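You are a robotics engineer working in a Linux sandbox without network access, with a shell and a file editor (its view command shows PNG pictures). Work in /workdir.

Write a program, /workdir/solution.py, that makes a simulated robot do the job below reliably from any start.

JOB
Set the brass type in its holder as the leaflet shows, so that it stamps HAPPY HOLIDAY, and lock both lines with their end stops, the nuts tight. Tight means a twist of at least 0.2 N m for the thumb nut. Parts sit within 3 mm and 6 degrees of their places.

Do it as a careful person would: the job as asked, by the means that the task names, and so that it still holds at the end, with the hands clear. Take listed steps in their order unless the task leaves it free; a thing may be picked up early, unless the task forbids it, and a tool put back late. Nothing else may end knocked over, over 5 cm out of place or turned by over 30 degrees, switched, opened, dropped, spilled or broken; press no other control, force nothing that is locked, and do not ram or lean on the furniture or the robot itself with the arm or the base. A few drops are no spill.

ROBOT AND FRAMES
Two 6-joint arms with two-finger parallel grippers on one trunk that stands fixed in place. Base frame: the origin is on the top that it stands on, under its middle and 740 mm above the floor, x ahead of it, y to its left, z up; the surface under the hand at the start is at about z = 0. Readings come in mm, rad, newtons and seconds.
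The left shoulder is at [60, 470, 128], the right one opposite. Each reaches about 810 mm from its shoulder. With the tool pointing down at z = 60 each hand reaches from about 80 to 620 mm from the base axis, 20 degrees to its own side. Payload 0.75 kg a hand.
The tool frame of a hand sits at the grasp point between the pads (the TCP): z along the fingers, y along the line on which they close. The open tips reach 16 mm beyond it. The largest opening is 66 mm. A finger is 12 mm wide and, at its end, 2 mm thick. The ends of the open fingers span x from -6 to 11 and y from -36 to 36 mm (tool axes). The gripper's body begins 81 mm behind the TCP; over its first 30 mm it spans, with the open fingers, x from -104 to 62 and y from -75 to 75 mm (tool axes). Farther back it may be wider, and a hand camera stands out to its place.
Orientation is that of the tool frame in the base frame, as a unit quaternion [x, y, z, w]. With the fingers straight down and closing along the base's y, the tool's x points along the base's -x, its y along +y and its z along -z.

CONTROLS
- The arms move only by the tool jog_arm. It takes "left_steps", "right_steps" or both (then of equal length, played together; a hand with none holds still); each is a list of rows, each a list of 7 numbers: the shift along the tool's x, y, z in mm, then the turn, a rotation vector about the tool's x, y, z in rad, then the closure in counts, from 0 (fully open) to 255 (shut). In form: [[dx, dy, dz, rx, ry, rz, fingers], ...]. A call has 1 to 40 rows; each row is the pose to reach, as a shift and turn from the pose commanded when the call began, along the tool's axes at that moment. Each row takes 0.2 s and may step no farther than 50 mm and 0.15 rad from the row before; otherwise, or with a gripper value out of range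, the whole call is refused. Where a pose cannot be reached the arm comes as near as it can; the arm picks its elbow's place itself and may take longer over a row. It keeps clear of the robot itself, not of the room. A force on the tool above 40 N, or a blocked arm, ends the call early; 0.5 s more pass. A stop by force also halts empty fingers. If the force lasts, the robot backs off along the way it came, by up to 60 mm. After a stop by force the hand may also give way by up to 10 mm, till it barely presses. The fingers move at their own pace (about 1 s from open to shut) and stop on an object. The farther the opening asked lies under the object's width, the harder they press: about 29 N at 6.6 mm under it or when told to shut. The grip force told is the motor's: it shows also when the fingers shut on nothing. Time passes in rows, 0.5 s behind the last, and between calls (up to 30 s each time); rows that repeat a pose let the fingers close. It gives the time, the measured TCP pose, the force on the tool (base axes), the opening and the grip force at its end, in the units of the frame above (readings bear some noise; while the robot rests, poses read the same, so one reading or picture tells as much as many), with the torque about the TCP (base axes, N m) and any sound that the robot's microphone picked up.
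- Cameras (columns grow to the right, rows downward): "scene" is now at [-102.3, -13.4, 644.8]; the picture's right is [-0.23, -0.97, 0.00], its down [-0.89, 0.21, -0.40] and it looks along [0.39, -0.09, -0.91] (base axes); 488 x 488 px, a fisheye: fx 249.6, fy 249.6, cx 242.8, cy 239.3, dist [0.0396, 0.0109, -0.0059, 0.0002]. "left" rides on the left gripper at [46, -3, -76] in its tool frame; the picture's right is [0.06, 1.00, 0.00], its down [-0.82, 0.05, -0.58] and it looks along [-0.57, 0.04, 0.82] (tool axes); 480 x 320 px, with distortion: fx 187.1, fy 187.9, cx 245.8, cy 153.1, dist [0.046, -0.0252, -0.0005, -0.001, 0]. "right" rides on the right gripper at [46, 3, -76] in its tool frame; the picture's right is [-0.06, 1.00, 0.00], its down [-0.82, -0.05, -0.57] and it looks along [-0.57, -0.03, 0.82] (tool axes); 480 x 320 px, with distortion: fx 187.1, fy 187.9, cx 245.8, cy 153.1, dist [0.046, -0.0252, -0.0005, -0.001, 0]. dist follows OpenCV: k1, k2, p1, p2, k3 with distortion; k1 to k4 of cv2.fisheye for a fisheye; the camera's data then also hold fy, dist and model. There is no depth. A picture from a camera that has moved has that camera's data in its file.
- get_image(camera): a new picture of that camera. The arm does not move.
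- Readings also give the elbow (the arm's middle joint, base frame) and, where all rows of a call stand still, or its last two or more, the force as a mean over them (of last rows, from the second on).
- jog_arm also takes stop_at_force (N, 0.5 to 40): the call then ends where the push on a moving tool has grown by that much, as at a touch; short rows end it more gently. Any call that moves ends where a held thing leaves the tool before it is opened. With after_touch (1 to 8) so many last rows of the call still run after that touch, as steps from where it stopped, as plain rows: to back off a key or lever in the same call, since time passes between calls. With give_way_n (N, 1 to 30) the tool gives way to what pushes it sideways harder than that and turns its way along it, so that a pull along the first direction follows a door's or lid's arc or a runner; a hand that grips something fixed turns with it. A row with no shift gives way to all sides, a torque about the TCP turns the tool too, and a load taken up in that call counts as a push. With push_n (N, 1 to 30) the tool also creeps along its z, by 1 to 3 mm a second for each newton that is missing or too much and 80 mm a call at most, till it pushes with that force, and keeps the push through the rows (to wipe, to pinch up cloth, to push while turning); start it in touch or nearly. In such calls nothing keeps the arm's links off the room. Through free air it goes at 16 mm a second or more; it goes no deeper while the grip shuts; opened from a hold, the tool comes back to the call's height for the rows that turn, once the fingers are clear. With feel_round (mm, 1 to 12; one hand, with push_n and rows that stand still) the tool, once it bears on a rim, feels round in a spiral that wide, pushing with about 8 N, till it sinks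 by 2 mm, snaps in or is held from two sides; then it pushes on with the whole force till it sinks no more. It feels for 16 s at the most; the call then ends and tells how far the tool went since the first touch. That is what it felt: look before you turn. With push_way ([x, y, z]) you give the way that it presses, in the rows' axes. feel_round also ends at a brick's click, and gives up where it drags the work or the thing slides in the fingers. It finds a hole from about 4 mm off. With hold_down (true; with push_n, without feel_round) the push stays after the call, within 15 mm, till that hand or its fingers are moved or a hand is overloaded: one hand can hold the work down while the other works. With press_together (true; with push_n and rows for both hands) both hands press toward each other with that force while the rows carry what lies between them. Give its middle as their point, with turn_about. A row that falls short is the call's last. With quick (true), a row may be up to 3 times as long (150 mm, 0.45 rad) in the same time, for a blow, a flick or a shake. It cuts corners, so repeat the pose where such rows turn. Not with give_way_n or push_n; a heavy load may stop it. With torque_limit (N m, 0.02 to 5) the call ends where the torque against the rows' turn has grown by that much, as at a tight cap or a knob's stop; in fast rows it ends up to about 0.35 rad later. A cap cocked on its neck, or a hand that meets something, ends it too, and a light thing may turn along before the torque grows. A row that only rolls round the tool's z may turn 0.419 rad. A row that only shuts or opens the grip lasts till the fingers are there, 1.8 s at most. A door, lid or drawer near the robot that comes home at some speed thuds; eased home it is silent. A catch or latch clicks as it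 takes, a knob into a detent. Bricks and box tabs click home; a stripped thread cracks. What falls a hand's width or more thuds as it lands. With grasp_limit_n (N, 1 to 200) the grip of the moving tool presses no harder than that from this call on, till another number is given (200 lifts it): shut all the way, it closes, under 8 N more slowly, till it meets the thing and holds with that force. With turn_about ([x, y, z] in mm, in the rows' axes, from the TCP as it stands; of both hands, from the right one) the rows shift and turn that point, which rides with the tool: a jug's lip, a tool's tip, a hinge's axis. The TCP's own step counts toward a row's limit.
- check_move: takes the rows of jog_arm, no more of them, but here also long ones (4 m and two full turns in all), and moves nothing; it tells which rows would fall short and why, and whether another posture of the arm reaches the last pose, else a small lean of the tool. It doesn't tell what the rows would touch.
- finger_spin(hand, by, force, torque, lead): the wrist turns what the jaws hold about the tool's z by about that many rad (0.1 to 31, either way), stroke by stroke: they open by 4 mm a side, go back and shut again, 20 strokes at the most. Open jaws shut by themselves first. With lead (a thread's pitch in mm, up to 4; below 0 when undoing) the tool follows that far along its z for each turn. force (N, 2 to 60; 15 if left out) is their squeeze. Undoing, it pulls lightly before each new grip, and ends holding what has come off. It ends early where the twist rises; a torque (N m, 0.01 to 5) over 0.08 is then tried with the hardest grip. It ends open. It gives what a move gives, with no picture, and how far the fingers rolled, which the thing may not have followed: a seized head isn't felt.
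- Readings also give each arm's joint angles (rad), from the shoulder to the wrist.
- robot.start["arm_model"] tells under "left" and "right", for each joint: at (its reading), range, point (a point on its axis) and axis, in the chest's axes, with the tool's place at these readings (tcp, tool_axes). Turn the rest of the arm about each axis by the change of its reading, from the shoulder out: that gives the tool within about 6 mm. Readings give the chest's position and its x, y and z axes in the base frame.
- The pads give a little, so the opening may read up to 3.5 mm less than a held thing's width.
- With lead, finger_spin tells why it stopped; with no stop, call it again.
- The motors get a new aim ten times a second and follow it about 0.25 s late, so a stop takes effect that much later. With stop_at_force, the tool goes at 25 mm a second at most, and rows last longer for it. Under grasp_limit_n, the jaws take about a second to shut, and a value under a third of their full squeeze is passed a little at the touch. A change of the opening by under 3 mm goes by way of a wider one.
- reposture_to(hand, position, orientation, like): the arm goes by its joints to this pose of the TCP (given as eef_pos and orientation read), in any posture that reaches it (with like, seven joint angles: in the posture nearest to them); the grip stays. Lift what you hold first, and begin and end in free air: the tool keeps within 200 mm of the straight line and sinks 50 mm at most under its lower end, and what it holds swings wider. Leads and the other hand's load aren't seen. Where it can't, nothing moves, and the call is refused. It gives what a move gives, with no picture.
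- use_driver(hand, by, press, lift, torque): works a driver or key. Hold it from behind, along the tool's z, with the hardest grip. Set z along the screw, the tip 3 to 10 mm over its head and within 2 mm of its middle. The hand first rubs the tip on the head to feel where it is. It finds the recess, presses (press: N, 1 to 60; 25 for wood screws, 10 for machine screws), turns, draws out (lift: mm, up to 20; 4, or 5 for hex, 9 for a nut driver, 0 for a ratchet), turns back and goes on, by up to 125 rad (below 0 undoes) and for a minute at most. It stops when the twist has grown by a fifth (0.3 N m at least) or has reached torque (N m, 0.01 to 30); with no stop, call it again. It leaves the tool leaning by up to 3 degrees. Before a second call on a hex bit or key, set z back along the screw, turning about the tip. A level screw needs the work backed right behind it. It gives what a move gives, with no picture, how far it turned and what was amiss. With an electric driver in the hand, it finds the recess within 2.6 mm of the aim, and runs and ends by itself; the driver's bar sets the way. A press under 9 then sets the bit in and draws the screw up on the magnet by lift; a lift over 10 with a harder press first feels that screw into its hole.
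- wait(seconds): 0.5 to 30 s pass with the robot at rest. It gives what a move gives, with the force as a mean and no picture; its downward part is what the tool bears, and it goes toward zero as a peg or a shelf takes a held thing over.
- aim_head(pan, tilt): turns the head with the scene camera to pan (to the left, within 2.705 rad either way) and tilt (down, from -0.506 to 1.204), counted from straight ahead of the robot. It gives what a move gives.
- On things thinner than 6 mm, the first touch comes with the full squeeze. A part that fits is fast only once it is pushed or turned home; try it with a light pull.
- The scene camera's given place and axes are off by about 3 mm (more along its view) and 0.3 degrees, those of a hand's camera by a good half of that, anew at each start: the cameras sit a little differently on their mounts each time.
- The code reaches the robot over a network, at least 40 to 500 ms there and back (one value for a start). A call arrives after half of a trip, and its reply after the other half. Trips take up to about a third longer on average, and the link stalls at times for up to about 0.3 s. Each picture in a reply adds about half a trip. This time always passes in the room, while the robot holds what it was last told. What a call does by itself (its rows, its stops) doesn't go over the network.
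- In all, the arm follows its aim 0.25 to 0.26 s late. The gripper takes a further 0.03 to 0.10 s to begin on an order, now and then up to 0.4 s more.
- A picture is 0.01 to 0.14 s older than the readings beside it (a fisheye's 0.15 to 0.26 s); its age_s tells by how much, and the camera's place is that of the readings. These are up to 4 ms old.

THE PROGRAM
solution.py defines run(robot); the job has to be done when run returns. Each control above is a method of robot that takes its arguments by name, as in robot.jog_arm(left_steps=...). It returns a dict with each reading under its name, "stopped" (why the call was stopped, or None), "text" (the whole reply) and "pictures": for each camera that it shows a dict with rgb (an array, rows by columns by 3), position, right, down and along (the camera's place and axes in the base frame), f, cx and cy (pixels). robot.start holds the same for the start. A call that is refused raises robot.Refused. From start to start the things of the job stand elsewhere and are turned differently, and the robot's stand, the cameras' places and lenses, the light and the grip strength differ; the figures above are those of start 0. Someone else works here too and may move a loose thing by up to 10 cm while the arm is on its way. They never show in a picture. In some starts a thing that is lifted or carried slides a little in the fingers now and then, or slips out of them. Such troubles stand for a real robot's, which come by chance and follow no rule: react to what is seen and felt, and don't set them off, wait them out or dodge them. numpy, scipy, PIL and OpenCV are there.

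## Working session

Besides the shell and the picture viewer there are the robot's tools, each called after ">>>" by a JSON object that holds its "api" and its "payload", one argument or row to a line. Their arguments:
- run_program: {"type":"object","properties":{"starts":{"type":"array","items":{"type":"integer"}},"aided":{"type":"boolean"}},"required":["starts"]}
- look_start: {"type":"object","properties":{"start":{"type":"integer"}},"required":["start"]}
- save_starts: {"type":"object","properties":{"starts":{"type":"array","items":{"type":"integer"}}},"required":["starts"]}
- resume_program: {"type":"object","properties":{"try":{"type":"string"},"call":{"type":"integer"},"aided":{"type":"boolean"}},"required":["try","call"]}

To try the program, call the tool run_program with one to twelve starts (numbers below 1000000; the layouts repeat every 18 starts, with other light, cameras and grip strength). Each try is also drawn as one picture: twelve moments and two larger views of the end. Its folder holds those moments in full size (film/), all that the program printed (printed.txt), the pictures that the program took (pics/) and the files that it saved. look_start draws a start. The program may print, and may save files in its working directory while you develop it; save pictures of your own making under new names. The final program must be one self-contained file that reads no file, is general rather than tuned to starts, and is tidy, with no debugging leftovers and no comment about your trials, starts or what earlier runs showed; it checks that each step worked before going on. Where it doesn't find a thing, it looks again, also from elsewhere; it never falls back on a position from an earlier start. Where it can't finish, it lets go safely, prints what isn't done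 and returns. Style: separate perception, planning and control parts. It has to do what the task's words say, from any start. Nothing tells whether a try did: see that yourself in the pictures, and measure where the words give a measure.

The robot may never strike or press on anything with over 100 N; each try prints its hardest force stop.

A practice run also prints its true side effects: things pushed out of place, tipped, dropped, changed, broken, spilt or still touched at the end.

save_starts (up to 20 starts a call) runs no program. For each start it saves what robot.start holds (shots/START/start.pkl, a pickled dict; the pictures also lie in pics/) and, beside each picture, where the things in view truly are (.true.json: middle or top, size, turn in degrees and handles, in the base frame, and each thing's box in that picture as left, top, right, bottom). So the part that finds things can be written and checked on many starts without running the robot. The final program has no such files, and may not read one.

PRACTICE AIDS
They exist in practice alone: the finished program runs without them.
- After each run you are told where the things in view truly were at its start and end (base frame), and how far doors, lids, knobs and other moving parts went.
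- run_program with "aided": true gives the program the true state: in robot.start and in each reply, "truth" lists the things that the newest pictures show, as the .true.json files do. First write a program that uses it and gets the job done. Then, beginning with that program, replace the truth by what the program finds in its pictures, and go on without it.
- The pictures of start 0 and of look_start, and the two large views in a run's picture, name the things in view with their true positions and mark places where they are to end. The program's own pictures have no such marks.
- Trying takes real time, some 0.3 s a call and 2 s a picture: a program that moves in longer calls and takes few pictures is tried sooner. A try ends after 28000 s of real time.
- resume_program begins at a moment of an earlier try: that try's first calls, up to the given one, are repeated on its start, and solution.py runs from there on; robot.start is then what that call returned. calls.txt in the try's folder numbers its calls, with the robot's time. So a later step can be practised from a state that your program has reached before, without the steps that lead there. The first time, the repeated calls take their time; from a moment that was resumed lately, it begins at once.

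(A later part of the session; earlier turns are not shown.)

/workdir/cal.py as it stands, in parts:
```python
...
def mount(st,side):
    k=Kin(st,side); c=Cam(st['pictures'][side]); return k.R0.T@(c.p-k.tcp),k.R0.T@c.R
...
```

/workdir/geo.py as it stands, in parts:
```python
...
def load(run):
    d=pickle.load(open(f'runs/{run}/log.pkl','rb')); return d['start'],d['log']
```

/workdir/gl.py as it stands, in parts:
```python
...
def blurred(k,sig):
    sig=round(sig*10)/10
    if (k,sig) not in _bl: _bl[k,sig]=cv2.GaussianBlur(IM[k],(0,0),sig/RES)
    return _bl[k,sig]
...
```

View /workdir/v/a.png

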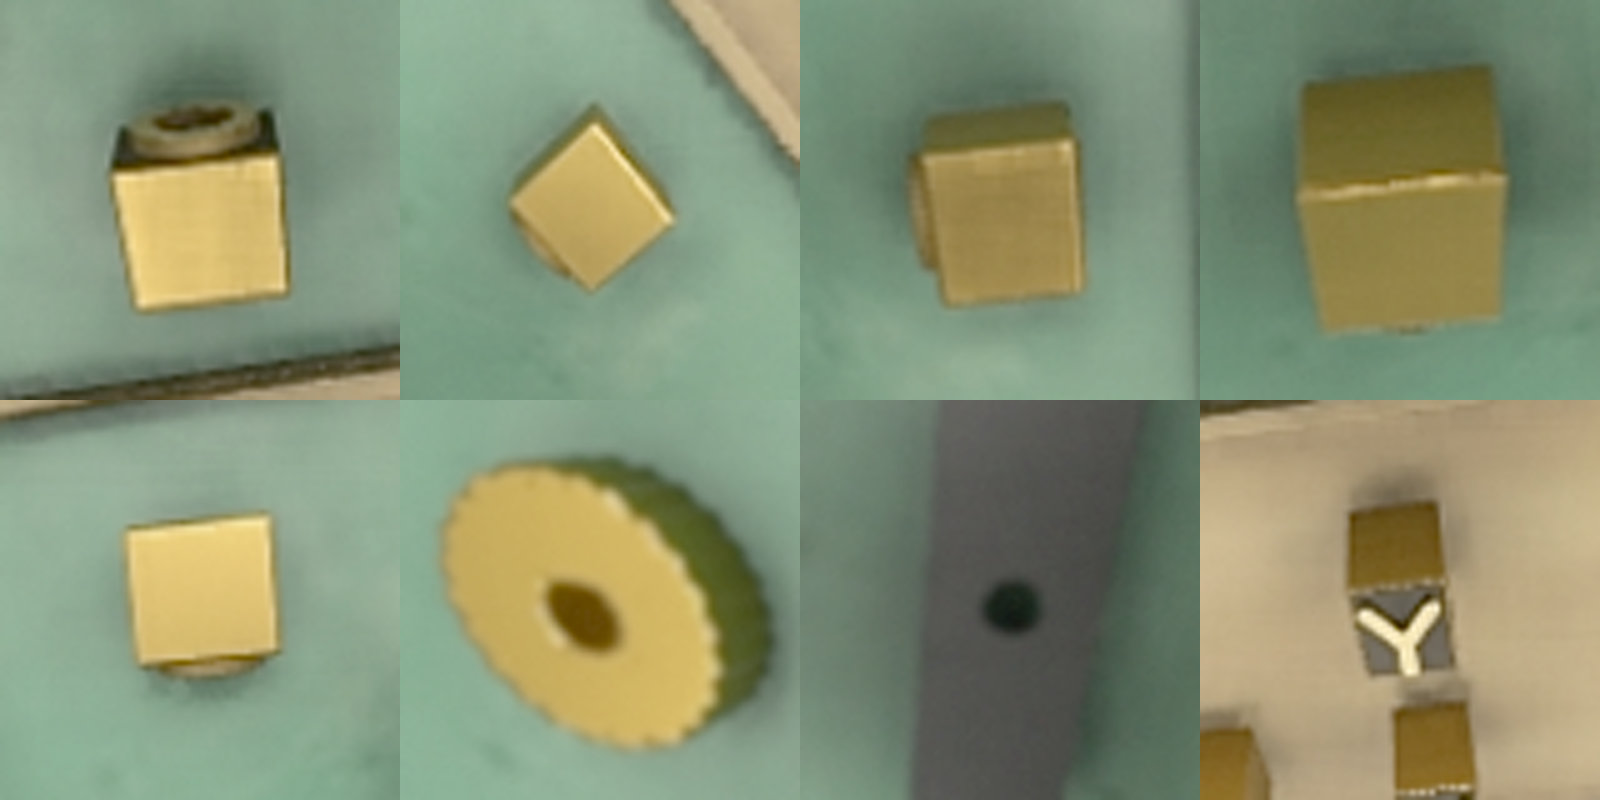

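```bash
mkdir -p /workdir/src && cd /workdir
cat > src/1_common.py <<'E'
"""Sets brass type in its holder to stamp HAPPY HOLIDAY and locks both lines.

Lengths are in mm, angles in rad, poses are 4 x 4 matrices in the base frame.
"""
import itertools
from collections import namedtuple
from dataclasses import dataclass

import cv2
import numpy as np
from scipy.optimize import least_squares
from scipy.spatial.transform import Rotation

# =============================================================================
# The job and its things
# =============================================================================

# The holder's frame lies on the table, under the middle of the end bar's inner face. Its x
# runs along the channels toward that bar, its y away from the robot. Each line is given, as
# in the leaflet, from the bar on, with the y of its channel.
LINES = (("*HAPPY*", 25.0), ("HOLIDAY", -25.0))
PLATE_SIZE, PLATE_MIDDLE, PLATE_TOP = (242.0, 119.0), -79.0, 12.0
RAIL_LENGTH, RAIL_TOP = 130.0, 18.0
STUD_X, STUD_TOP = -146.4, 30.0
TRAY_FLOOR, TRAY_RIM = 5.0, 11.0
LEAFLET_WIDTH, LEAFLET_HEIGHT, LEAFLET_LEAN = 420.0, 258.0, np.radians(30)
NUT_TORQUE, NUT_PITCH = 0.3, 1.0

# A part's frame lies in the middle of its top, with z up. Parts are set with the holder's axes.
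TYPE_WIDTH = {"*": 14, "A": 18, "D": 17, "E": 15, "H": 17, "I": 10, "L": 14, "N": 18, "O": 18,
              "P": 15, "Y": 16}
SIZE = {kind: (width, 22.0, 23.0) for kind, width in TYPE_WIDTH.items()}
SIZE.update(stop=(70.0, 21.0, 10.0), nut=(26.0, 26.0, 12.0), block=(24.0, 24.0, 23.0))
SAME_WHEN_TURNED = {"*", "H", "I", "N", "O", "stop"}
GLYPH_RELIEF = 3.0

SIDES = ("left", "right")
FINGERTIP = 16.0


def rot(axis, angle):
    c, s = np.cos(angle), np.sin(angle)
    return np.array({"x": [[1, 0, 0], [0, c, -s], [0, s, c]],
                     "y": [[c, 0, s], [0, 1, 0], [-s, 0, c]],
                     "z": [[c, -s, 0], [s, c, 0], [0, 0, 1]]}[axis], float)


def frame(position=(0, 0, 0), rotation=None):
    pose = np.eye(4)
    pose[:3, 3] = position
    if rotation is not None:
        pose[:3, :3] = rotation
    return pose


def level(x, y, z, yaw):
    return frame((x, y, z), rot("z", yaw))


def raised(pose, height):
    return frame((0, 0, height)) @ pose


def inverse(pose):
    return frame(-pose[:3, :3].T @ pose[:3, 3], pose[:3, :3].T)


def carry(pose, points):
    """The points of a frame, in the frame in which its pose is given."""
    return np.asarray(points, float) @ pose[:3, :3].T + pose[:3, 3]


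def yaw_of(pose):
    return np.arctan2(pose[1, 0], pose[0, 0])


def wrap(angle, period=2 * np.pi):
    return (angle + period / 2) % period - period / 2


def turn_vector(rotation):
    return Rotation.from_matrix(rotation).as_rotvec()


def turn_matrix(vector):
    return Rotation.from_rotvec(vector).as_matrix()


def apart(a, b):
    """The distance of two points, seen from above."""
    return np.hypot(a[0] - b[0], a[1] - b[1])


def box_corners(pose, size):
    return carry(pose, np.array(list(itertools.product((-.5, .5), (-.5, .5), (-1, 0)))) * size)


class Chain:
    """An arm's kinematics: waist, shoulder, elbow, forearm roll, wrist pitch and wrist roll."""

    JOINTS = [0, 1, 3, 4, 5, 6]

    def __init__(self, start, side):
        model = start["arm_model"][side]
        chest = np.round(start["chest position"])
        points = np.array(model["point"])[self.JOINTS] + chest
        tool = frame(model["tcp"] + chest, squared(np.transpose(model["tool_axes"])))
        roll_sign = np.sign(model["axis"][0][2])
        self.signs = np.array([roll_sign, 1, 1, roll_sign, 1, roll_sign])
        self.limits = np.sort(np.array(model["range"])[self.JOINTS] * self.signs[:, None]).T
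        self.shoulder = points[1]
        self.upper = np.linalg.norm(points[2] - points[1])
        self.crank = np.arccos((points[2, 2] - points[1, 2]) / self.upper) - model["at"][1]
        self.fore = np.linalg.norm(points[4] - points[2])
        self.hand = np.linalg.norm(tool[:3, 3] - points[4])
        self.mount = inverse(tool) @ picture_pose(start["pictures"][side])

    def links(self, q):
        """The tool's pose, and a point on each joint's axis with that axis."""
        waist = rot("z", q[0])
        fore = waist @ rot("y", q[1] + q[2])
        rolled = fore @ rot("z", q[3])
        tool = rolled @ rot("y", q[4]) @ rot("z", q[5])
        elbow = self.shoulder + self.upper * waist @ rot("y", q[1] + self.crank)[:, 2]
        wrist = elbow + self.fore * fore[:, 2]
        points = np.array([self.shoulder, self.shoulder, elbow, wrist, wrist, wrist])
        axes = np.array([waist[:, 2], waist[:, 1], waist[:, 1], fore[:, 2], rolled[:, 1],
                         tool[:, 2]])
        return frame(wrist + self.hand * tool[:, 2], tool), points, axes

    def pose(self, q):
        return self.links(q)[0]

    def jacobian(self, q, point=(0, 0, 0)):
        """How a point of the tool shifts and the tool turns with each joint."""
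        tool, points, axes = self.links(q)
        return np.vstack([np.cross(axes, carry(tool, point) - points).T, axes.T])

    def joints(self, pose):
        """The posture with the elbow up that gives a pose; the arm is stretched beyond reach."""
        x, y, z = pose[:3, 3] - self.hand * pose[:3, 2] - self.shoulder
        span = np.sqrt(x * x + y * y + z * z)
        cosine = (span ** 2 - self.upper ** 2 - self.fore ** 2) / (2 * self.upper * self.fore)
        bend = np.arccos(np.clip(cosine, -1, 1))
        lean = np.arccos(z / span) - np.arctan2(self.fore * np.sin(bend),
                                                self.upper + self.fore * np.cos(bend))
        waist = np.arctan2(y, x)
        w = (rot("z", waist) @ rot("y", lean + bend)).T @ pose[:3, :3]
        return np.array([waist, lean - self.crank, bend + self.crank, np.arctan2(w[1, 2], w[0, 2]),
                         np.arccos(np.clip(w[2, 2], -1, 1)), np.arctan2(w[2, 1], -w[2, 0])])

    def at_ease(self, q):
        """Whether a posture keeps off the joints' limits and off a straight elbow or wrist."""
        return bool(np.all(q > self.limits[0] + 0.1) and np.all(q < self.limits[1] - 0.1)
                    and q[2] > self.crank + 0.42 and q[4] > 0.35 and abs(q[3]) < 1.3)


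def squared(axes):
    """The rotation nearest to three rounded axes."""
    u, _, v = np.linalg.svd(axes)
    return u @ v


def picture_pose(picture):
    axes = np.transpose([picture["right"], picture["down"], picture["along"]])
    return frame(picture["position"], squared(axes))
E
cat > src/2_pictures.py <<'E'
# =============================================================================
# Perception: pictures
# =============================================================================

TABLE_COLOUR = np.array([90, 150, 115], np.float32)


def sample(image, pixels):
    """An image's values at any array of (column, row) pairs."""
    count = pixels[..., 0].size
    padded = np.zeros((count + -count % 256, 2), np.float32)
    padded[:count] = pixels.reshape(-1, 2)
    values = cv2.remap(image, padded.reshape(-1, 256, 2), None, cv2.INTER_LINEAR,
                       borderMode=cv2.BORDER_REPLICATE)
    return values.reshape(-1, *image.shape[2:])[:count].reshape(pixels.shape[:-1] + image.shape[2:])


def disc(diameter):
    return cv2.getStructuringElement(cv2.MORPH_ELLIPSE, (diameter, diameter))


def opened(mask, diameter):
    return cv2.morphologyEx(mask.astype(np.uint8), cv2.MORPH_OPEN, disc(diameter)) > 0


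def grown(mask, diameter):
    return cv2.dilate(mask.astype(np.uint8), disc(diameter)) > 0


def regions(mask):
    """The (column, row) pairs of each connected region, the largest first."""
    count, labels = cv2.connectedComponents(mask.astype(np.uint8))
    found = [np.argwhere(labels == label)[:, ::-1] for label in range(1, count)]
    return sorted(found, key=len, reverse=True)


def grid(half_x, half_y, step):
    """Points in a frame's x-y plane, in rows along x."""
    x, y = (np.arange(-round(half / step), round(half / step) + 1) * step
            for half in (half_x, half_y))
    return np.stack([*np.meshgrid(x, y), np.zeros((len(y), len(x)))], -1)


class Picture:
    """A picture with its camera's lens and pose."""

    def __init__(self, data):
        self.pose = picture_pose(data)
        self.focal = np.array([data["f"], data.get("fy", data["f"])])
        self.centre = np.array([data["cx"], data["cy"]])
        self.lens = np.array(data["dist"], float)
        self.fisheye = data["model"] == "fisheye"
        self.rgb = np.asarray(data["rgb"], np.float32) + 4
        red, green, blue = np.moveaxis(self.rgb, -1, 0)
        self.channel = {"light": 0.35 * red + 0.6 * green + 0.05 * blue, "yellow": red - blue}

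    def project(self, points):
        x, y, z = np.moveaxis(carry(inverse(self.pose), points), -1, 0)
        if self.fisheye:
            radius = np.hypot(x, y) + 1e-9
            angle = np.arctan2(radius, z)
            scale = angle * np.polyval([*self.lens[3::-1], 1], angle ** 2) / radius
            return np.stack([x * scale, y * scale], -1) * self.focal + self.centre
        z = np.maximum(z, 0.55 * np.hypot(x, y) + 1e-9)
        x, y = x / z, y / z
        k1, k2, p1, p2, k3 = self.lens
        r2 = x * x + y * y
        scale = 1 + r2 * (k1 + r2 * (k2 + r2 * k3))
        return np.stack([x * scale + 2 * p1 * x * y + p2 * (r2 + 2 * x * x),
                         y * scale + 2 * p2 * x * y + p1 * (r2 + 2 * y * y)],
                        -1) * self.focal + self.centre

    def read(self, image, points):
        return sample(image, self.project(points))


class HandPicture(Picture):
    """A hand camera's picture. Its pose is put right by the Atlas."""

    def __init__(self, data, side, chain, opening):
        super().__init__(data)
        self.side, self.opening, self.mount = side, opening, chain.mount
        self.joints = chain.joints(self.pose @ inverse(chain.mount))

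    def range_to(self, point):
        return np.linalg.norm(point - self.pose[:3, 3])

    def shows(self, points):
        """Whether all these points lie in the picture and clear of the fingers."""
        pixels = self.project(points)
        eye = self.mount[:3, 3]
        rays = carry(inverse(self.pose), points) @ self.mount[:3, :3].T
        past_the_tips = -rays[:, 0] < 0.41 * rays[:, 2]
        to_fingers_back = np.minimum(1, (eye[0] + 8) / np.maximum(-rays[:, 0], 1))
        between = np.abs(eye[1] + rays[:, 1] * to_fingers_back) < self.opening / 2
        return bool(np.all(past_the_tips | between) and np.all(pixels > 1)
                    and np.all(pixels < np.array(self.rgb.shape[1::-1]) - 2))

    def on_plane(self, pixels, height):
        """Where the rays of some pixels meet a level plane; rays that run flat are left out."""
        matrix = np.vstack([np.c_[np.diag(self.focal), self.centre], [0, 0, 1]])
        flat = cv2.undistortPoints(pixels.astype(float)[:, None], matrix, self.lens)[:, 0]
        rays = np.c_[flat, np.ones(len(flat))] @ self.pose[:3, :3].T
        rays = rays[rays[:, 2] < -0.45 * np.linalg.norm(rays, axis=1)]
        return self.pose[:3, 3] + rays * (height - self.pose[2, 3]) / rays[:, 2:]


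# =============================================================================
# Perception: flat patterns (glyphs, the holder's words, the holes of stops and nuts)
# =============================================================================

Match = namedtuple("Match", "kind pose score")


class Pattern:
    """A drawing in a frame's x-y plane, compared with pictures within a window."""

    STEP, HALF = 0.1, 300

    def __init__(self, kind, window, channel="light", ground=0.0):
        self.kind, self.window, self.channel = kind, window, channel
        self.image = np.full((2 * self.HALF + 1,) * 2, ground, np.float32)
        self.blurred = {}

    def _cells(self, points):
        return np.round((np.array(points, float) / self.STEP + self.HALF) * 16).astype(np.int32)

    def stroke(self, lines, width, value=1.0):
        cv2.polylines(self.image, [self._cells(line) for line in lines], False, value,
                      round(width / self.STEP), shift=4)
        return self

    def fill(self, outline, value=1.0):
        cv2.fillPoly(self.image, [self._cells(outline)], value, shift=4)
        return self

    def values(self, points, blur):
        blur = round(blur, 1)
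        if blur not in self.blurred:
            self.blurred[blur] = cv2.GaussianBlur(self.image, (0, 0), blur / self.STEP)
        return sample(self.blurred[blur], points[..., :2] / self.STEP + self.HALF)

    def outline(self, pose):
        return box_corners(pose, (2 * self.window[0], 2 * self.window[1], 0))

    def _blur(self, picture, pose):
        pixels = 0.7 if self.channel == "light" else 1.3
        return max(0.3, pixels * picture.range_to(pose[:3, 3]) / picture.focal[0])

    def search(self, picture, pose, reach):
        """The best match among shifts of up to `reach` in the pattern's own plane."""
        step = 0.5
        drawn = self.values(grid(*self.window, step), self._blur(picture, pose))
        points = grid(self.window[0] + reach, self.window[1] + reach, step)
        seen = picture.read(picture.channel[self.channel], carry(pose, points))
        scores = cv2.matchTemplate(seen, drawn, cv2.TM_CCOEFF_NORMED)
        best = np.unravel_index(scores.argmax(), scores.shape)
        y, x = (np.array(best) - (np.array(scores.shape) - 1) / 2) * step
        return Match(self.kind, pose @ frame((x, y, 0)), scores.max())

    def fit(self, picture, pose, free=(0, 1, 2, 5)):
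        """Refines a pose. `free` picks from the shifts along and turns about its own axes."""
        local = grid(*self.window, 0.5).reshape(-1, 3)
        drawn = self.values(local, self._blur(picture, pose)).astype(float)
        lighting = np.linalg.qr(np.c_[np.ones(len(local)), local[:, :2], drawn])[0]
        shading, figure = lighting[:, :3], lighting[:, 3]
        image = picture.channel[self.channel]
        layers = np.dstack([image, *np.gradient(image)[::-1]])
        free = list(free)
        for _ in range(15):
            pixels = picture.project(carry(pose, local))
            seen = sample(layers, pixels).astype(float)
            by_shift = np.stack([np.sum((picture.project(carry(pose, local + 0.1 * axis)) - pixels)
                                        * seen[:, 1:], 1) / 0.1 for axis in np.eye(3)], 1)
            columns = np.c_[seen[:, 0], np.c_[by_shift, np.cross(local, by_shift)][:, free]]
            columns -= shading @ (shading.T @ columns)
            gain = figure @ columns
            score = gain[0] / (np.linalg.norm(columns[:, 0]) + 1e-9) * np.sign(figure @ drawn)
            if score < 0.2:
                break
            slopes = columns[:, 1:] - np.outer(columns[:, 0], gain[1:] / gain[0])
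            step = np.zeros(6)
            step[free] = np.linalg.lstsq(slopes, gain[0] * figure - columns[:, 0], rcond=1e-6)[0]
            step /= max(1, np.linalg.norm(step[:3]) / 5, np.linalg.norm(step[3:]) / 0.15)
            pose = pose @ frame(step[:3], turn_matrix(step[3:]))
            if np.linalg.norm(step[:3]) < 0.02 and np.linalg.norm(step[3:]) < 0.002:
                break
        return Match(self.kind, pose, score)


def arc(x, y, radius_x, radius_y, first=0, last=360):
    angles = np.radians(np.linspace(first, last, 33))
    return list(zip(x + radius_x * np.cos(angles), y + radius_y * np.sin(angles)))


# The strokes of each sign as it reads, in a square from -1 to 1.
STROKES = {
    "<": [[(1, .65), (-1, -.1), (1, -.85)]],
    "A": [[(-1, -1), (0, 1), (1, -1)], [(-.7, -.4), (.7, -.4)]],
    "D": [[(-1, -1), (-1, 1), *arc(-.34, 0, 1.34, 1, 90, -90), (-1, -1)]],
    "E": [[(1, 1), (-1, 1), (-1, -1), (1, -1)], [(-1, 0), (.6, 0)]],
    "F": [[(1, 1), (-1, 1), (-1, -1)], [(-1, 0), (.7, 0)]],
    "H": [[(-1, -1), (-1, 1)], [(1, -1), (1, 1)], [(-1, 0), (1, 0)]],
    "I": [[(0, -1), (0, 1)], [(-1, 1), (1, 1)], [(-1, -1), (1, -1)]],
    "L": [[(-1, 1), (-1, -1), (1, -1)]],
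    "N": [[(-1, -1), (-1, 1), (1, -1), (1, 1)]],
    "O": [arc(0, 0, 1, 1)],
    "P": [[(-1, -1), (-1, 1), *arc(0, .42, 1, .58, 90, -90), (-1, -.16)]],
    "R": [[(-1, -1), (-1, 1), *arc(0, .48, .9, .52, 90, -90), (-1, -.04)], [(0, -.04), (1, -1)]],
    "S": [arc(0, .52, .9, .48, 40, 270) + arc(0, -.48, 1, .52, 90, -145)],
    "T": [[(-1, 1), (1, 1)], [(0, 1), (0, -1)]],
    "Y": [[(-1, 1), (0, -.1), (1, 1)], [(0, -.1), (0, -1)]],
}
GLYPH_HALF_WIDTH = {"A": 6.0, "D": 5.78, "E": 4.5, "H": 5.76, "I": 2.14, "L": 4.3, "N": 6.5,
                    "O": 6.23, "P": 4.73, "Y": 5.48}
STAR = [(0, 8.5), (2, 2), (6.2, 0), (2, -2), (0, -8.5), (-2, -2), (-6.2, 0), (-2, 2)]

# The words on the holder's middle rail: each sign with the x of its left and right side.
RAIL_WORDS = (
    (("E", -111.35, -107.9), ("N", -106.05, -102.55), ("D", -100.35, -96.65)),
    (("<", -90.85, -87.45), ("<", -86.3, -82.85), ("<", -81.75, -78.3)),
    (("F", -72.65, -69.3), ("I", -67.55, -67.55), ("R", -65.5, -61.85), ("S", -60.0, -56.6),
     ("T", -55.2, -51.4)),
    (("L", -47.7, -44.8), ("E", -43.2, -39.8), ("T", -38.5, -34.7), ("T", -33.8, -29.9),
     ("E", -28.5, -25.1), ("R", -23.2, -19.5)),
)


def glyph_pattern(kind):
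    pattern = Pattern(kind, (TYPE_WIDTH[kind] / 2 - 0.5, 10.0))
    if kind == "*":
        return pattern.fill(STAR)
    mirrored = (-GLYPH_HALF_WIDTH[kind], 7.22)
    return pattern.stroke([np.multiply(line, mirrored) for line in STROKES[kind]], 2.8)


def word_pattern(word):
    """A word's pattern, and its place in the holder's frame."""
    first, last = word[0][1], word[-1][2]
    middle = (first + last) / 2
    pattern = Pattern("holder", ((last - first) / 2 + 2, 5.0), ground=1.0)
    for sign, left, right in word:
        scale, shift = ((right - left) / 2, 2.35), ((left + right) / 2 - middle, 0)
        pattern.stroke([np.multiply(line, scale) + shift for line in STROKES[sign]], 0.7, 0.0)
    return pattern, np.array([middle, 0, RAIL_TOP])


GLYPHS = {kind: glyph_pattern(kind) for kind in TYPE_WIDTH}
WORDS = [word_pattern(word) for word in RAIL_WORDS]
NUT = Pattern("nut", (15.0, 15.0), "yellow").fill(arc(0, 0, 12.7, 12.7)).fill(arc(0, 0, 3, 3), 0.3)
STOP = (Pattern("stop", (22.0, 14.0), ground=1.0).stroke([[(-35, 0), (35, 0)]], 21.0, 0.4)
        .fill(arc(0, 0, 3.5, 3.5), 0.1))
STOP_HOLE = Pattern("stop", (7.0, 7.0), ground=1.0).fill(arc(0, 0, 3.5, 3.5), 0.0)


class GlyphReader:
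    """Finds the standing pieces of type in a hand camera's picture."""

    STEP, RADIUS, PLAY = 0.9, 15, 4

    def __init__(self):
        points = grid(*[self.RADIUS * self.STEP] * 2, self.STEP)
        self.inside = np.linalg.norm(points, axis=-1) <= self.RADIUS * self.STEP
        self.labels, drawings, windows = [], [], []
        for kind, pattern in GLYPHS.items():
            for yaw in np.radians(np.arange(0, 180 if kind in SAME_WHEN_TURNED else 360, 10)):
                local = points[self.inside] @ rot("z", yaw)
                window = np.all(np.abs(local[:, :2]) < np.add(pattern.window, 0.8), 1)
                drawn = pattern.values(local, 0.8)
                drawn = (drawn - drawn[window].mean()) * window
                self.labels.append((kind, yaw))
                drawings.append(drawn / np.linalg.norm(drawn))
                windows.append(window)
        self.drawings, self.windows = np.float32(drawings).T, np.float32(windows).T

    def read(self, picture, height=26.0):
        found = []
        for spot in self._bright_spots(picture, height):
            fits = [GLYPHS[guess.kind].fit(picture, guess.pose)
                    for guess in self._guesses(picture, spot)]
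            best = max(fits, key=lambda match: match.score, default=None)
            if (best and best.score > 0.87 and abs(best.pose[2, 3] - height) < 35
                    and picture.shows(GLYPHS[best.kind].outline(best.pose))
                    and all(apart(best.pose[:3, 3], other.pose[:3, 3]) > 8 for other in found)):
                found.append(best)
        return found

    @staticmethod
    def _bright_spots(picture, height):
        light = picture.channel["light"]
        ground = cv2.morphologyEx(light, cv2.MORPH_OPEN, disc(13))
        red, green, blue = np.moveaxis(picture.rgb, -1, 0)
        bright = ((light > 1.7 * ground) & (light > 0.85 * np.percentile(light, 80))
                  & (red > 0.85 * green) & (green > 1.08 * blue))
        for pixels in regions(grown(bright, 3)):
            points = picture.on_plane(pixels, height)
            if len(points) > 25:
                middle, size, _ = cv2.minAreaRect(np.float32(points[:, :2]))
                spot = np.array([*middle, height])
                if 10 < max(size) < 38 and picture.range_to(spot) < 250:
                    yield spot

    def _guesses(self, picture, spot):
        """The few kinds that fit best near a spot, each with its rough pose."""
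        points = spot + grid(*[(self.RADIUS + self.PLAY) * self.STEP] * 2, self.STEP)
        patch = picture.read(picture.channel["light"], points)
        shifted = np.lib.stride_tricks.sliding_window_view(patch - patch.mean(), self.inside.shape)
        seen = shifted[:, :, self.inside].reshape(-1, self.inside.sum())
        spread = seen ** 2 @ self.windows - (seen @ self.windows) ** 2 / self.windows.sum(0)
        scores = seen @ self.drawings / np.sqrt(np.maximum(spread, 1))
        shifts = grid(*[self.PLAY * self.STEP] * 2, self.STEP).reshape(-1, 3)
        guesses = {}
        for label in np.argsort(-scores.max(0))[:12]:
            kind, yaw = self.labels[label]
            score = scores[:, label].max()
            if kind not in guesses and score > max(0.45, scores.max() - 0.15):
                pose = level(*(spot + shifts[scores[:, label].argmax()]), yaw)
                guesses[kind] = Match(kind, pose, score)
        return list(guesses.values())[:3]


def find_hardware(picture, kind, pose, reach):
    """A stop or a nut that lies within `reach` of a pose, or None."""
    if kind == "nut":
        match = NUT.fit(picture, NUT.search(picture, pose, reach).pose, free=(0, 1))
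        face = picture.read(picture.rgb, carry(match.pose, np.c_[arc(0, 0, 8, 8), np.zeros(33)]))
        good = match.score > 0.85 and np.all(face[:, 0] > 1.5 * face[:, 2])
        return match if good and picture.shows(NUT.outline(match.pose)) else None
    turned = [STOP.search(picture, pose @ level(0, 0, 0, yaw), reach)
              for yaw in np.radians((-12, -6, 0, 6, 12))]
    bar = STOP.fit(picture, max(turned, key=lambda match: match.score).pose, free=(1, 5))
    hole = STOP_HOLE.search(picture, bar.pose, 4).pose
    along = STOP_HOLE.fit(picture, hole, free=(0, 1))
    good = bar.score > 0.75 and along.score > 0.75
    return along if good and picture.shows(STOP.outline(along.pose)) else None


def find_words(picture, holder, reach):
    """The holder's words that a picture shows, as (place in the holder's frame, match)."""
    found = []
    for pattern, place in WORDS:
        pose = holder @ frame(place)
        if picture.range_to(pose[:3, 3]) < 190 and picture.shows(pattern.outline(pose)):
            match = pattern.fit(picture, pattern.search(picture, pose, reach).pose, free=(0, 1))
            if match.score > 0.7 and picture.shows(pattern.outline(match.pose)):
                found.append((place, match))
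    return found
E
cat > src/3_table.py <<'E'
# =============================================================================
# Perception: the whole table, from the head's camera
# =============================================================================

class TableView:
    """What the head's camera shows, drawn as a map: holder, trays, leaflet and loose things."""

    CELL, HEIGHT = 2.0, 9.0
    MIDDLE, HALF = (300.0, 0.0), (500.0, 800.0)

    def __init__(self, picture):
        self.points = grid(*self.HALF, self.CELL) + (*self.MIDDLE, self.HEIGHT)
        rgb = picture.read(picture.rgb, self.points)
        near = np.hypot(self.points[..., 0] - 250, self.points[..., 1]) < 400
        rgb *= TABLE_COLOUR / np.median(rgb[near & (rgb[..., 1] > 1.2 * rgb[..., 0])], 0)
        red, green, blue = np.moveaxis(np.log(rgb), -1, 0)
        self.light = green - np.log(TABLE_COLOUR[1])
        self.yellow = cv2.GaussianBlur((red + green) / 2 - blue, (0, 0), 1.5)
        self.bare = (red - green < -0.3) & (self.yellow < 0.2)
        self.grey = (red - green > -0.3) & (self.yellow < 0.2)
        self.leaflet, self.leaflet_cells = self._leaflet()
        self.holder = self._holder()
        self.trays = [rectangle for rectangle in self._rectangles(opened(self.yellow > 0.22, 33))
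                      if 170 < rectangle[1][0] < 240 and 105 < rectangle[1][1] < 160]
        self.things = self._brass() + self._stops()

    def _rectangles(self, mask):
        """The pose and size of the rectangle round each region, its longer side along x."""
        for cells in regions(mask):
            points = np.float32(self.points[cells[:, 1], cells[:, 0], :2])
            corners = cv2.boxPoints(cv2.minAreaRect(points))
            short, long = sorted(np.diff(corners[:3], axis=0), key=np.linalg.norm)
            size = np.linalg.norm([long, short], axis=1) + self.CELL
            yield level(*corners.mean(0), 0, np.arctan2(long[1], long[0])), size

    def _leaflet(self):
        """The middle of the leaflet's foot, with x pointing into it, and the cells it hides."""
        white = regions(opened(self.grey & (self.light > 0.15) & (self.points[..., 0] > 250), 7))
        hidden = np.zeros(self.light.shape, np.uint8)
        if not white or len(white[0]) < 3000:
            return None, hidden > 0
        hull = cv2.convexHull(np.int32(white[0]))
        cv2.fillConvexPoly(hidden, hull, 1)
        corners = cv2.approxPolyDP(hull, 4, True)[:, 0]
        corners = self.points[corners[:, 1], corners[:, 0], :2]
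        edges = [(a, b) for a, b in zip(corners, np.roll(corners, 1, 0))
                 if abs(a[1] - b[1]) > max(abs(a[0] - b[0]), 0.6 * LEAFLET_WIDTH)]
        if not edges:
            return None, hidden > 0
        right, left = sorted(min(edges, key=lambda edge: edge[0][0] + edge[1][0]),
                             key=lambda corner: corner[1])
        along = left - right
        return level(*(left + right) / 2, 0, np.arctan2(-along[0], along[1])), grown(hidden, 5)

    def _holder(self):
        plate = self.grey & (self.light > -0.75) & ~self.leaflet_cells
        plate = cv2.morphologyEx(np.uint8(plate), cv2.MORPH_CLOSE, disc(5))
        for pose, size in self._rectangles(opened(plate, 31)):
            if np.all(np.abs(size - PLATE_SIZE) < 25):
                yaw = wrap(yaw_of(pose) + np.pi / 2, np.pi) - np.pi / 2
                return level(*pose[:3, 3], yaw) @ frame((-PLATE_MIDDLE, 0, 0))
        return None

    def _brass(self):
        """Nuts, and blocks of brass that a hand's camera has yet to read."""
        excess = cv2.morphologyEx(self.yellow, cv2.MORPH_TOPHAT, disc(29))
        smooth = cv2.GaussianBlur(excess, (0, 0), 2.5)
        peaks = (smooth > 0.13) & (smooth >= cv2.dilate(smooth, disc(17))) & ~self.leaflet_cells
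        light = cv2.blur(self.light, (9, 9))
        return [("nut" if smooth[row, column] > 0.6 and light[row, column] > -0.25 else "block",
                 frame((*self.points[row, column, :2], 0))) for row, column in np.argwhere(peaks)]

    def _stops(self):
        dark = (self.light < -0.55) & (self.yellow < 0.2) & ~self.leaflet_cells
        return [("stop", pose) for pose, size in self._rectangles(opened(dark, 7))
                if 55 < size[0] < 90 and 14 < size[1] < 36]

    def bare_spots(self, radius):
        """Points of the table with nothing on it within a radius."""
        room = cv2.distanceTransform(np.uint8(~opened(~self.bare, 5)), cv2.DIST_L2, 5) * self.CELL
        return self.points[::10, ::10, :2][room[::10, ::10] > radius]
E
cat > build.py <<'E'
import glob
open('/workdir/prog.py','w').write('\n\n'.join(open(f).read() for f in sorted(glob.glob('/workdir/src/*.py'))))
E
cat > t17.py <<'E'
import pickle,json,time
from prog import *
ims=[]
pics=[(s,pickle.load(open(f'shots/{s}/start.pkl','rb'))['pictures']['scene']) for s in range(18)]
for s in (4,9): pics.append((s,[e for e in pickle.load(open(f'runs/006_start{s}/log.pkl','rb'))['log'] if e['kind']=='scene'][0]['pic']))
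for s,d in pics:
    t=time.time(); p=Picture(d); V=TableView(p); t=time.time()-t
    T=json.load(open(f'shots/{s}/pics/000_scene.true.json'))['things']
    errs=[]; miss=[]
    for th in T:
        if 'brass' in th['name'] or 'stop' in th['name']:
            k='stop' if 'stop' in th['name'] else 'block'
            e=min([(apart(P[:3,3],th['centre']),P) for kk,P in V.things if kk==k] or [(99,0)],key=lambda x:x[0])
            (errs if e[0]<20 else miss).append(round(e[0]) if e[0]<20 else (th['name'][-6:],th['centre'][:2]))
    print(s,'%.1fs'%t,{k:sum(kk==k for kk,_ in V.things) for k in('block','nut','stop')},len(V.trays),'maxerr',max(errs),miss,None if V.holder is None else np.r_[V.holder[:2,3],np.degrees(yaw_of(V.holder))].round(1),V.leaflet is not None)
    im=np.clip(p.read(p.rgb,V.points)[...,::-1],0,255).astype(np.uint8).copy()
    px=lambda P:tuple(int(v) for v in (P[:2]-V.points[0,0,:2])/2)
    for k,P in V.things: cv2.circle(im,px(P[:3,3]),9,dict(block=(0,0,255),nut=(255,0,0),stop=(255,0,255))[k],2)
    def box(P,sz):
        c=box_corners(P,(*sz,0))[[0,2,6,4]]; cv2.polylines(im,[np.array([px(x) for x in c])],True,(0,255,255),1)
    for P,sz in V.trays: box(P,sz)
    if V.holder is not None: box(V.holder@frame((PLATE_MIDDLE,0,0)),PLATE_SIZE)
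    if V.leaflet is not None: box(V.leaflet@frame((20,0,0)),(40,420))
    for x in V.bare_spots(45): cv2.circle(im,px(x),1,(255,255,255),-1)
    ims.append(cv2.resize(np.rot90(im[::-1],1)[:,::-1][:,::-1] if 0 else im.transpose(1,0,2)[::-1,::-1],None,fx=.62,fy=.62,interpolation=cv2.INTER_AREA))
cv2.imwrite('v/a.png',np.vstack([np.hstack(ims[i:i+4]) for i in range(0,20,4)]))
E
python3 build.py && python3 t17.py
```

```text
0 0.4s {'block': 29, 'nut': 2, 'stop': 1} 2 maxerr 9 [('d stop', [-48.0, 94.0]), ('d stop', [-53.0, -105.0])] [221.4 -30.1 -91. ] True
1 0.4s {'block': 27, 'nut': 2, 'stop': 4} 2 maxerr 11 [] [368.  26. -90.] True
2 0.4s {'block': 70, 'nut': 2, 'stop': 1} 2 maxerr 13 [('d stop', [145.0, 127.0])] [382.1 -73.6 -89.2] False
3 0.4s {'block': 50, 'nut': 2, 'stop': 2} 2 maxerr 7 [('d stop', [182.0, 66.0])] [320.  24. -90.] False
4 0.4s {'block': 37, 'nut': 2, 'stop': 2} 2 maxerr 4 [] [320.  71. -90.] True
5 0.4s {'block': 30, 'nut': 2, 'stop': 2} 2 maxerr 5 [] [322.  74. -90.] True
6 0.4s {'block': 31, 'nut': 3, 'stop': 2} 2 maxerr 6 [] [322.  23. -90.] True
7 0.4s {'block': 26, 'nut': 2, 'stop': 3} 2 maxerr 8 [('d stop', [288.0, 111.0])] [376.  19. -90.] True
8 0.4s {'block': 33, 'nut': 2, 'stop': 3} 2 maxerr 10 [] [270. -23. -90.] True
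9 0.4s {'block': 39, 'nut': 2, 'stop': 2} 2 maxerr 11 [] [366.  77. -90.] True
10 0.4s {'block': 25, 'nut': 2, 'stop': 4} 2 maxerr 7 [] [366. -78. -90.] False
11 0.4s {'block': 38, 'nut': 2, 'stop': 2} 2 maxerr 7 [('d stop', [119.0, 14.0])] [321.  23. -90.] True
12 0.4s {'block': 31, 'nut': 2, 'stop': 3} 2 maxerr 10 [] [376.6  18.  -90.7] False
13 0.4s {'block': 26, 'nut': 2, 'stop': 2} 2 maxerr 8 [] [319.8 -25.6 -91. ] False
14 0.4s {'block': 32, 'nut': 1, 'stop': 4} 2 maxerr 13 [('d stop', [158.0, 51.0])] [371.  34. -90.] True
15 0.4s {'block': 23, 'nut': 1, 'stop': 0} 2 maxerr 7 [('d stop', [72.0, 73.0]), ('d stop', [117.0, -79.0])] [273. -76. -90.] True
16 0.4s {'block': 23, 'nut': 2, 'stop': 3} 2 maxerr 6 [] [373.  23. -90.] True
17 0.4s {'block': 37, 'nut': 2, 'stop': 3} 2 maxerr 9 [] [367. -76. -90.] True
4 0.3s {'block': 28, 'nut': 3, 'stop': 1} 2 maxerr 6 [('tter o', [436.0, -173.0]), ('d stop', [234.0, 278.0])] [318.  70. -90.] True
9 0.3s {'block': 29, 'nut': 2, 'stop': 2} 2 maxerr 9 [] [368.  77. -90.] True
```

View /workdir/v/a.png

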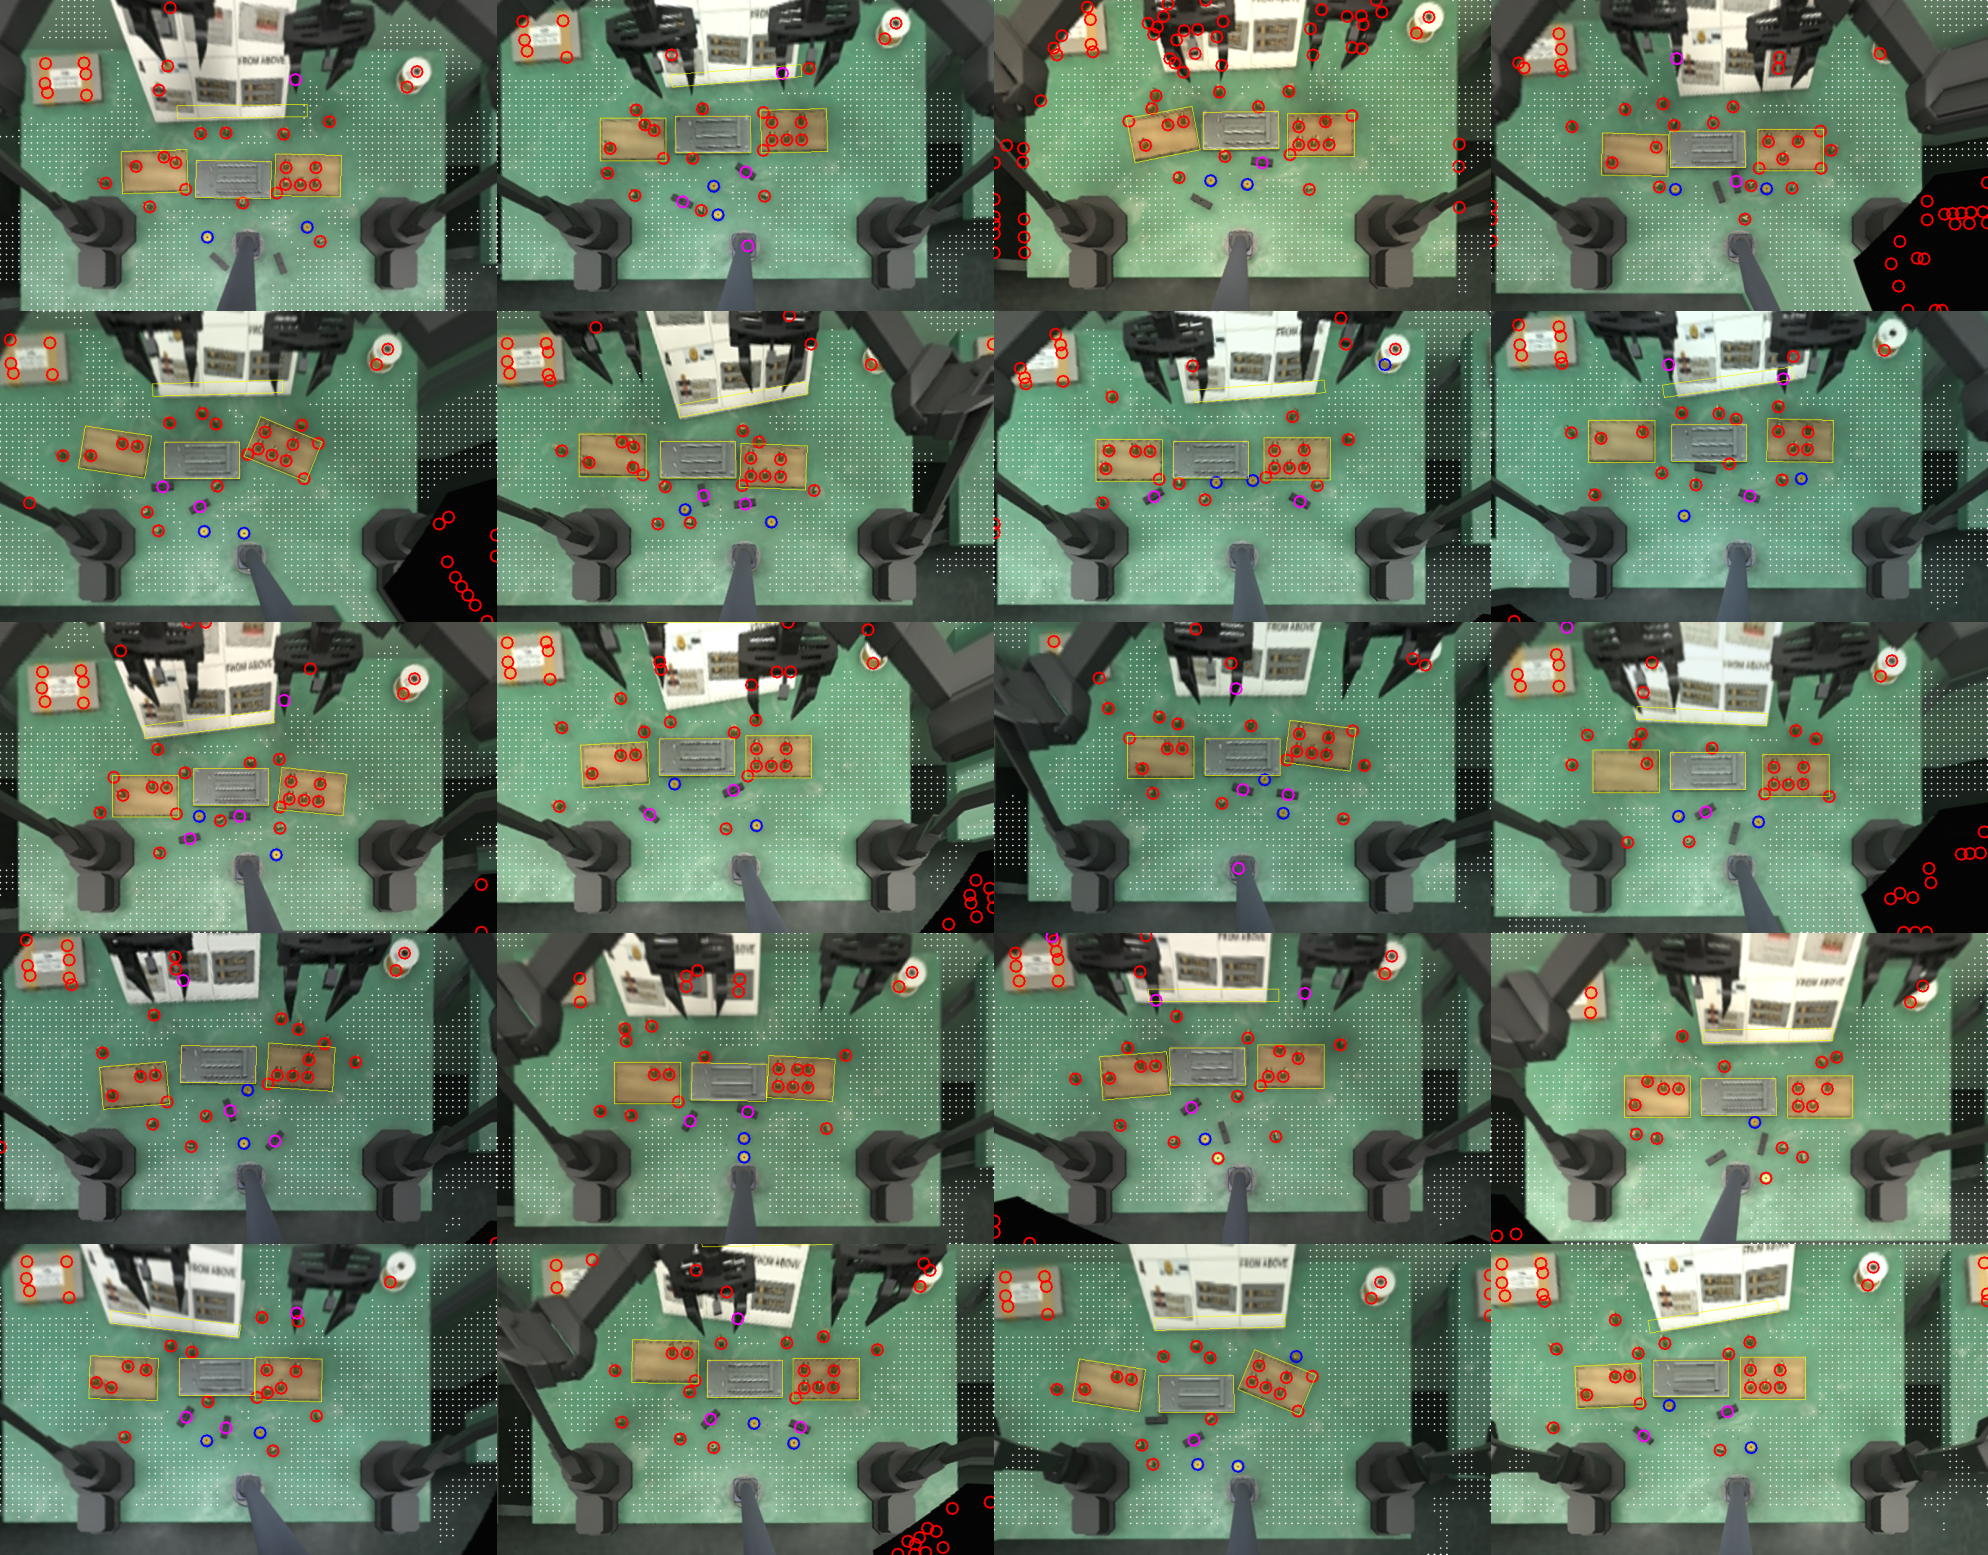

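```bash
cd /workdir && cat > src/3_table.py <<'E'
# =============================================================================
# Perception: the whole table, from the head's camera
# =============================================================================

class TableView:
    """What the head's camera shows, drawn as a map: holder, trays, leaflet and loose things."""

    CELL, HEIGHT = 2.0, 9.0
    MIDDLE, HALF = (300.0, 0.0), (500.0, 800.0)

    def __init__(self, picture):
        self.points = grid(*self.HALF, self.CELL) + (*self.MIDDLE, self.HEIGHT)
        rgb = picture.read(picture.rgb, self.points)
        near = np.hypot(self.points[..., 0] - 250, self.points[..., 1]) < 400
        rgb *= TABLE_COLOUR / np.median(rgb[near & (rgb[..., 1] > 1.2 * rgb[..., 0])], 0)
        red, green, blue = np.moveaxis(np.log(rgb), -1, 0)
        self.light = green - np.log(TABLE_COLOUR[1])
        self.yellow = cv2.GaussianBlur((red + green) / 2 - blue, (0, 0), 1.5)
        self.bare = (red - green < -0.3) & (self.yellow < 0.2)
        self.grey = (red - green > -0.3) & (self.yellow < 0.2)
        self.holder = self._holder()
        self.trays = [(pose, size) for pose, size in self._rectangles(opened(self.yellow > 0.22, 33))
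                      if 170 < size[0] < 240 and 105 < size[1] < 160]
        self.on_holder = self._cells([] if self.holder is None else
                                     [(self.holder @ frame((PLATE_MIDDLE, 0, 0)), PLATE_SIZE)], 4)
        self.on_trays = self._cells(self.trays, 2)
        self.clutter = opened(~(self.bare | self.on_holder | self.on_trays), 27)
        self.leaflet = self._leaflet(picture.pose[:3, 3])
        self.things = self._brass() + self._stops()

    def _rectangles(self, mask):
        """The pose and size of the rectangle round each region, its longer side along x."""
        for cells in regions(mask):
            points = np.float32(self.points[cells[:, 1], cells[:, 0], :2])
            corners = cv2.boxPoints(cv2.minAreaRect(points))
            short, long = sorted(np.diff(corners[:3], axis=0), key=np.linalg.norm)
            size = np.linalg.norm([long, short], axis=1) + self.CELL
            yield level(*corners.mean(0), 0, np.arctan2(long[1], long[0])), size

    def _cells(self, rectangles, margin):
        cells = np.zeros(self.light.shape, bool)
        for pose, size in rectangles:
            local = carry(inverse(pose), self.points)[..., :2]
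            cells |= np.all(np.abs(local) < np.divide(size, 2) + margin, -1)
        return cells

    def _holder(self):
        plate = np.uint8(~self.bare & (self.yellow < 0.2) & (self.light > -0.75))
        for pose, size in self._rectangles(opened(cv2.morphologyEx(plate, cv2.MORPH_CLOSE, disc(19))
                                                  & ~self.bare, 31)):
            if np.all(np.abs(size - PLATE_SIZE) < 22):
                yaw = wrap(yaw_of(pose) + np.pi / 2, np.pi) - np.pi / 2
                return level(*pose[:3, 3], yaw) @ frame((-PLATE_MIDDLE, 0, 0))
        return None

    def _leaflet(self, eye):
        """The middle of the leaflet's foot, with x pointing into it."""
        white = self.grey & (self.light > 0.1) & (self.points[..., 0] > 200)
        cells = max(regions(self.clutter), key=lambda cells: white[cells[:, 1], cells[:, 0]].sum())
        rows = np.unique(cells[:, 1])
        front = self.points[rows, [cells[cells[:, 1] == row, 0].min() for row in rows]]
        x, y = (eye + (front - eye) * eye[2] / (eye[2] - self.HEIGHT))[:, :2].T
        lines = [np.polyfit(y[[first, first + 60]], x[[first, first + 60]], 1)
                 for first in range(0, len(y) - 60, 5)]
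        foot = max((np.abs(np.polyval(line, y) - x) < 5 for line in lines), key=np.sum, default=[])
        if np.sum(foot) * self.CELL < 0.6 * LEAFLET_WIDTH:
            return None
        line = np.polyfit(y[foot], x[foot], 1)
        middle = (y[foot].min() + y[foot].max()) / 2
        return level(np.polyval(line, middle), middle, 0, -np.arctan(line[0]))

    def _brass(self):
        """Blocks of brass: type or nuts, which a hand's camera has yet to tell apart."""
        wood = np.median(self.yellow[self.on_trays]) if self.trays else 0
        excess = np.maximum(self.yellow - np.where(self.on_trays, wood, 0.05), 0)
        excess = cv2.GaussianBlur(np.float32(excess), (0, 0), 2.5)
        peaks = (excess > 0.12) & (excess >= cv2.dilate(excess, disc(17))) & ~grown(self.clutter, 7)
        return [("block", frame((*point[:2], 0))) for point in self.points[peaks]]

    def _stops(self):
        dark = self.grey & (self.light < np.where(self.on_holder, -0.6, -0.25))
        return [("stop", pose) for pose, size in self._rectangles(opened(dark & ~self.clutter, 7))
                if 52 < size[0] < 90 and 14 < size[1] < 40]

    def bare_spots(self, radius):
        """Points of the table with nothing on it within a radius."""
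        room = cv2.distanceTransform(np.uint8(~opened(~self.bare, 5)), cv2.DIST_L2, 5) * self.CELL
        return self.points[::10, ::10, :2][room[::10, ::10] > radius]
E
python3 build.py && python3 t17.py
```

```text
0 0.7s {'block': 18, 'nut': 0, 'stop': 5} 2 maxerr 9 [] [220.6 -30.  -91. ] True
1 0.5s {'block': 18, 'nut': 0, 'stop': 4} 2 maxerr 11 [] [368.  26. -90.] True
2 0.5s {'block': 32, 'nut': 0, 'stop': 4} 2 maxerr 13 [] [382.1 -73.6 -89.2] True
3 0.5s {'block': 18, 'nut': 0, 'stop': 3} 2 maxerr 7 [] [320.  22. -90.] True
4 0.4s {'block': 18, 'nut': 0, 'stop': 2} 2 maxerr 4 [] [320.  71. -90.] True
5 0.4s {'block': 19, 'nut': 0, 'stop': 2} 2 maxerr 5 [] [322.  74. -90.] True
6 0.4s {'block': 18, 'nut': 0, 'stop': 4} 2 maxerr 6 [('d stop', [187.0, -188.0])] [322.  23. -90.] True
7 0.5s {'block': 18, 'nut': 0, 'stop': 7} 2 maxerr 8 [] [377.4  20.  -89.3] True
8 0.6s {'block': 18, 'nut': 0, 'stop': 6} 2 maxerr 10 [] [270. -23. -90.] True
9 0.5s {'block': 18, 'nut': 0, 'stop': 4} 2 maxerr 11 [] [366.  77. -90.] True
10 0.5s {'block': 18, 'nut': 0, 'stop': 9} 2 maxerr 7 [] [366. -78. -90.] True
11 0.7s {'block': 18, 'nut': 0, 'stop': 5} 2 maxerr 6 [] [322.  23. -90.] True
12 0.5s {'block': 18, 'nut': 0, 'stop': 8} 2 maxerr 10 [] [377.  18. -90.] True
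13 0.6s {'block': 18, 'nut': 0, 'stop': 5} 2 maxerr 8 [] [318.8 -25.3 -91.8] True
14 0.6s {'block': 18, 'nut': 0, 'stop': 5} 2 maxerr 13 [] [371.  33. -90.] True
15 0.6s {'block': 18, 'nut': 0, 'stop': 3} 2 maxerr 7 [] [273. -76. -90.] True
16 0.5s {'block': 18, 'nut': 0, 'stop': 3} 2 maxerr 6 [] [369.2  23.  -92. ] True
17 0.7s {'block': 18, 'nut': 0, 'stop': 2} 2 maxerr 9 [] [367. -76. -90.] True
4 0.5s {'block': 18, 'nut': 0, 'stop': 4} 2 maxerr 6 [] [319.  70. -90.] True
9 0.5s {'block': 18, 'nut': 0, 'stop': 5} 2 maxerr 9 [] [368.  77. -90.] True
```

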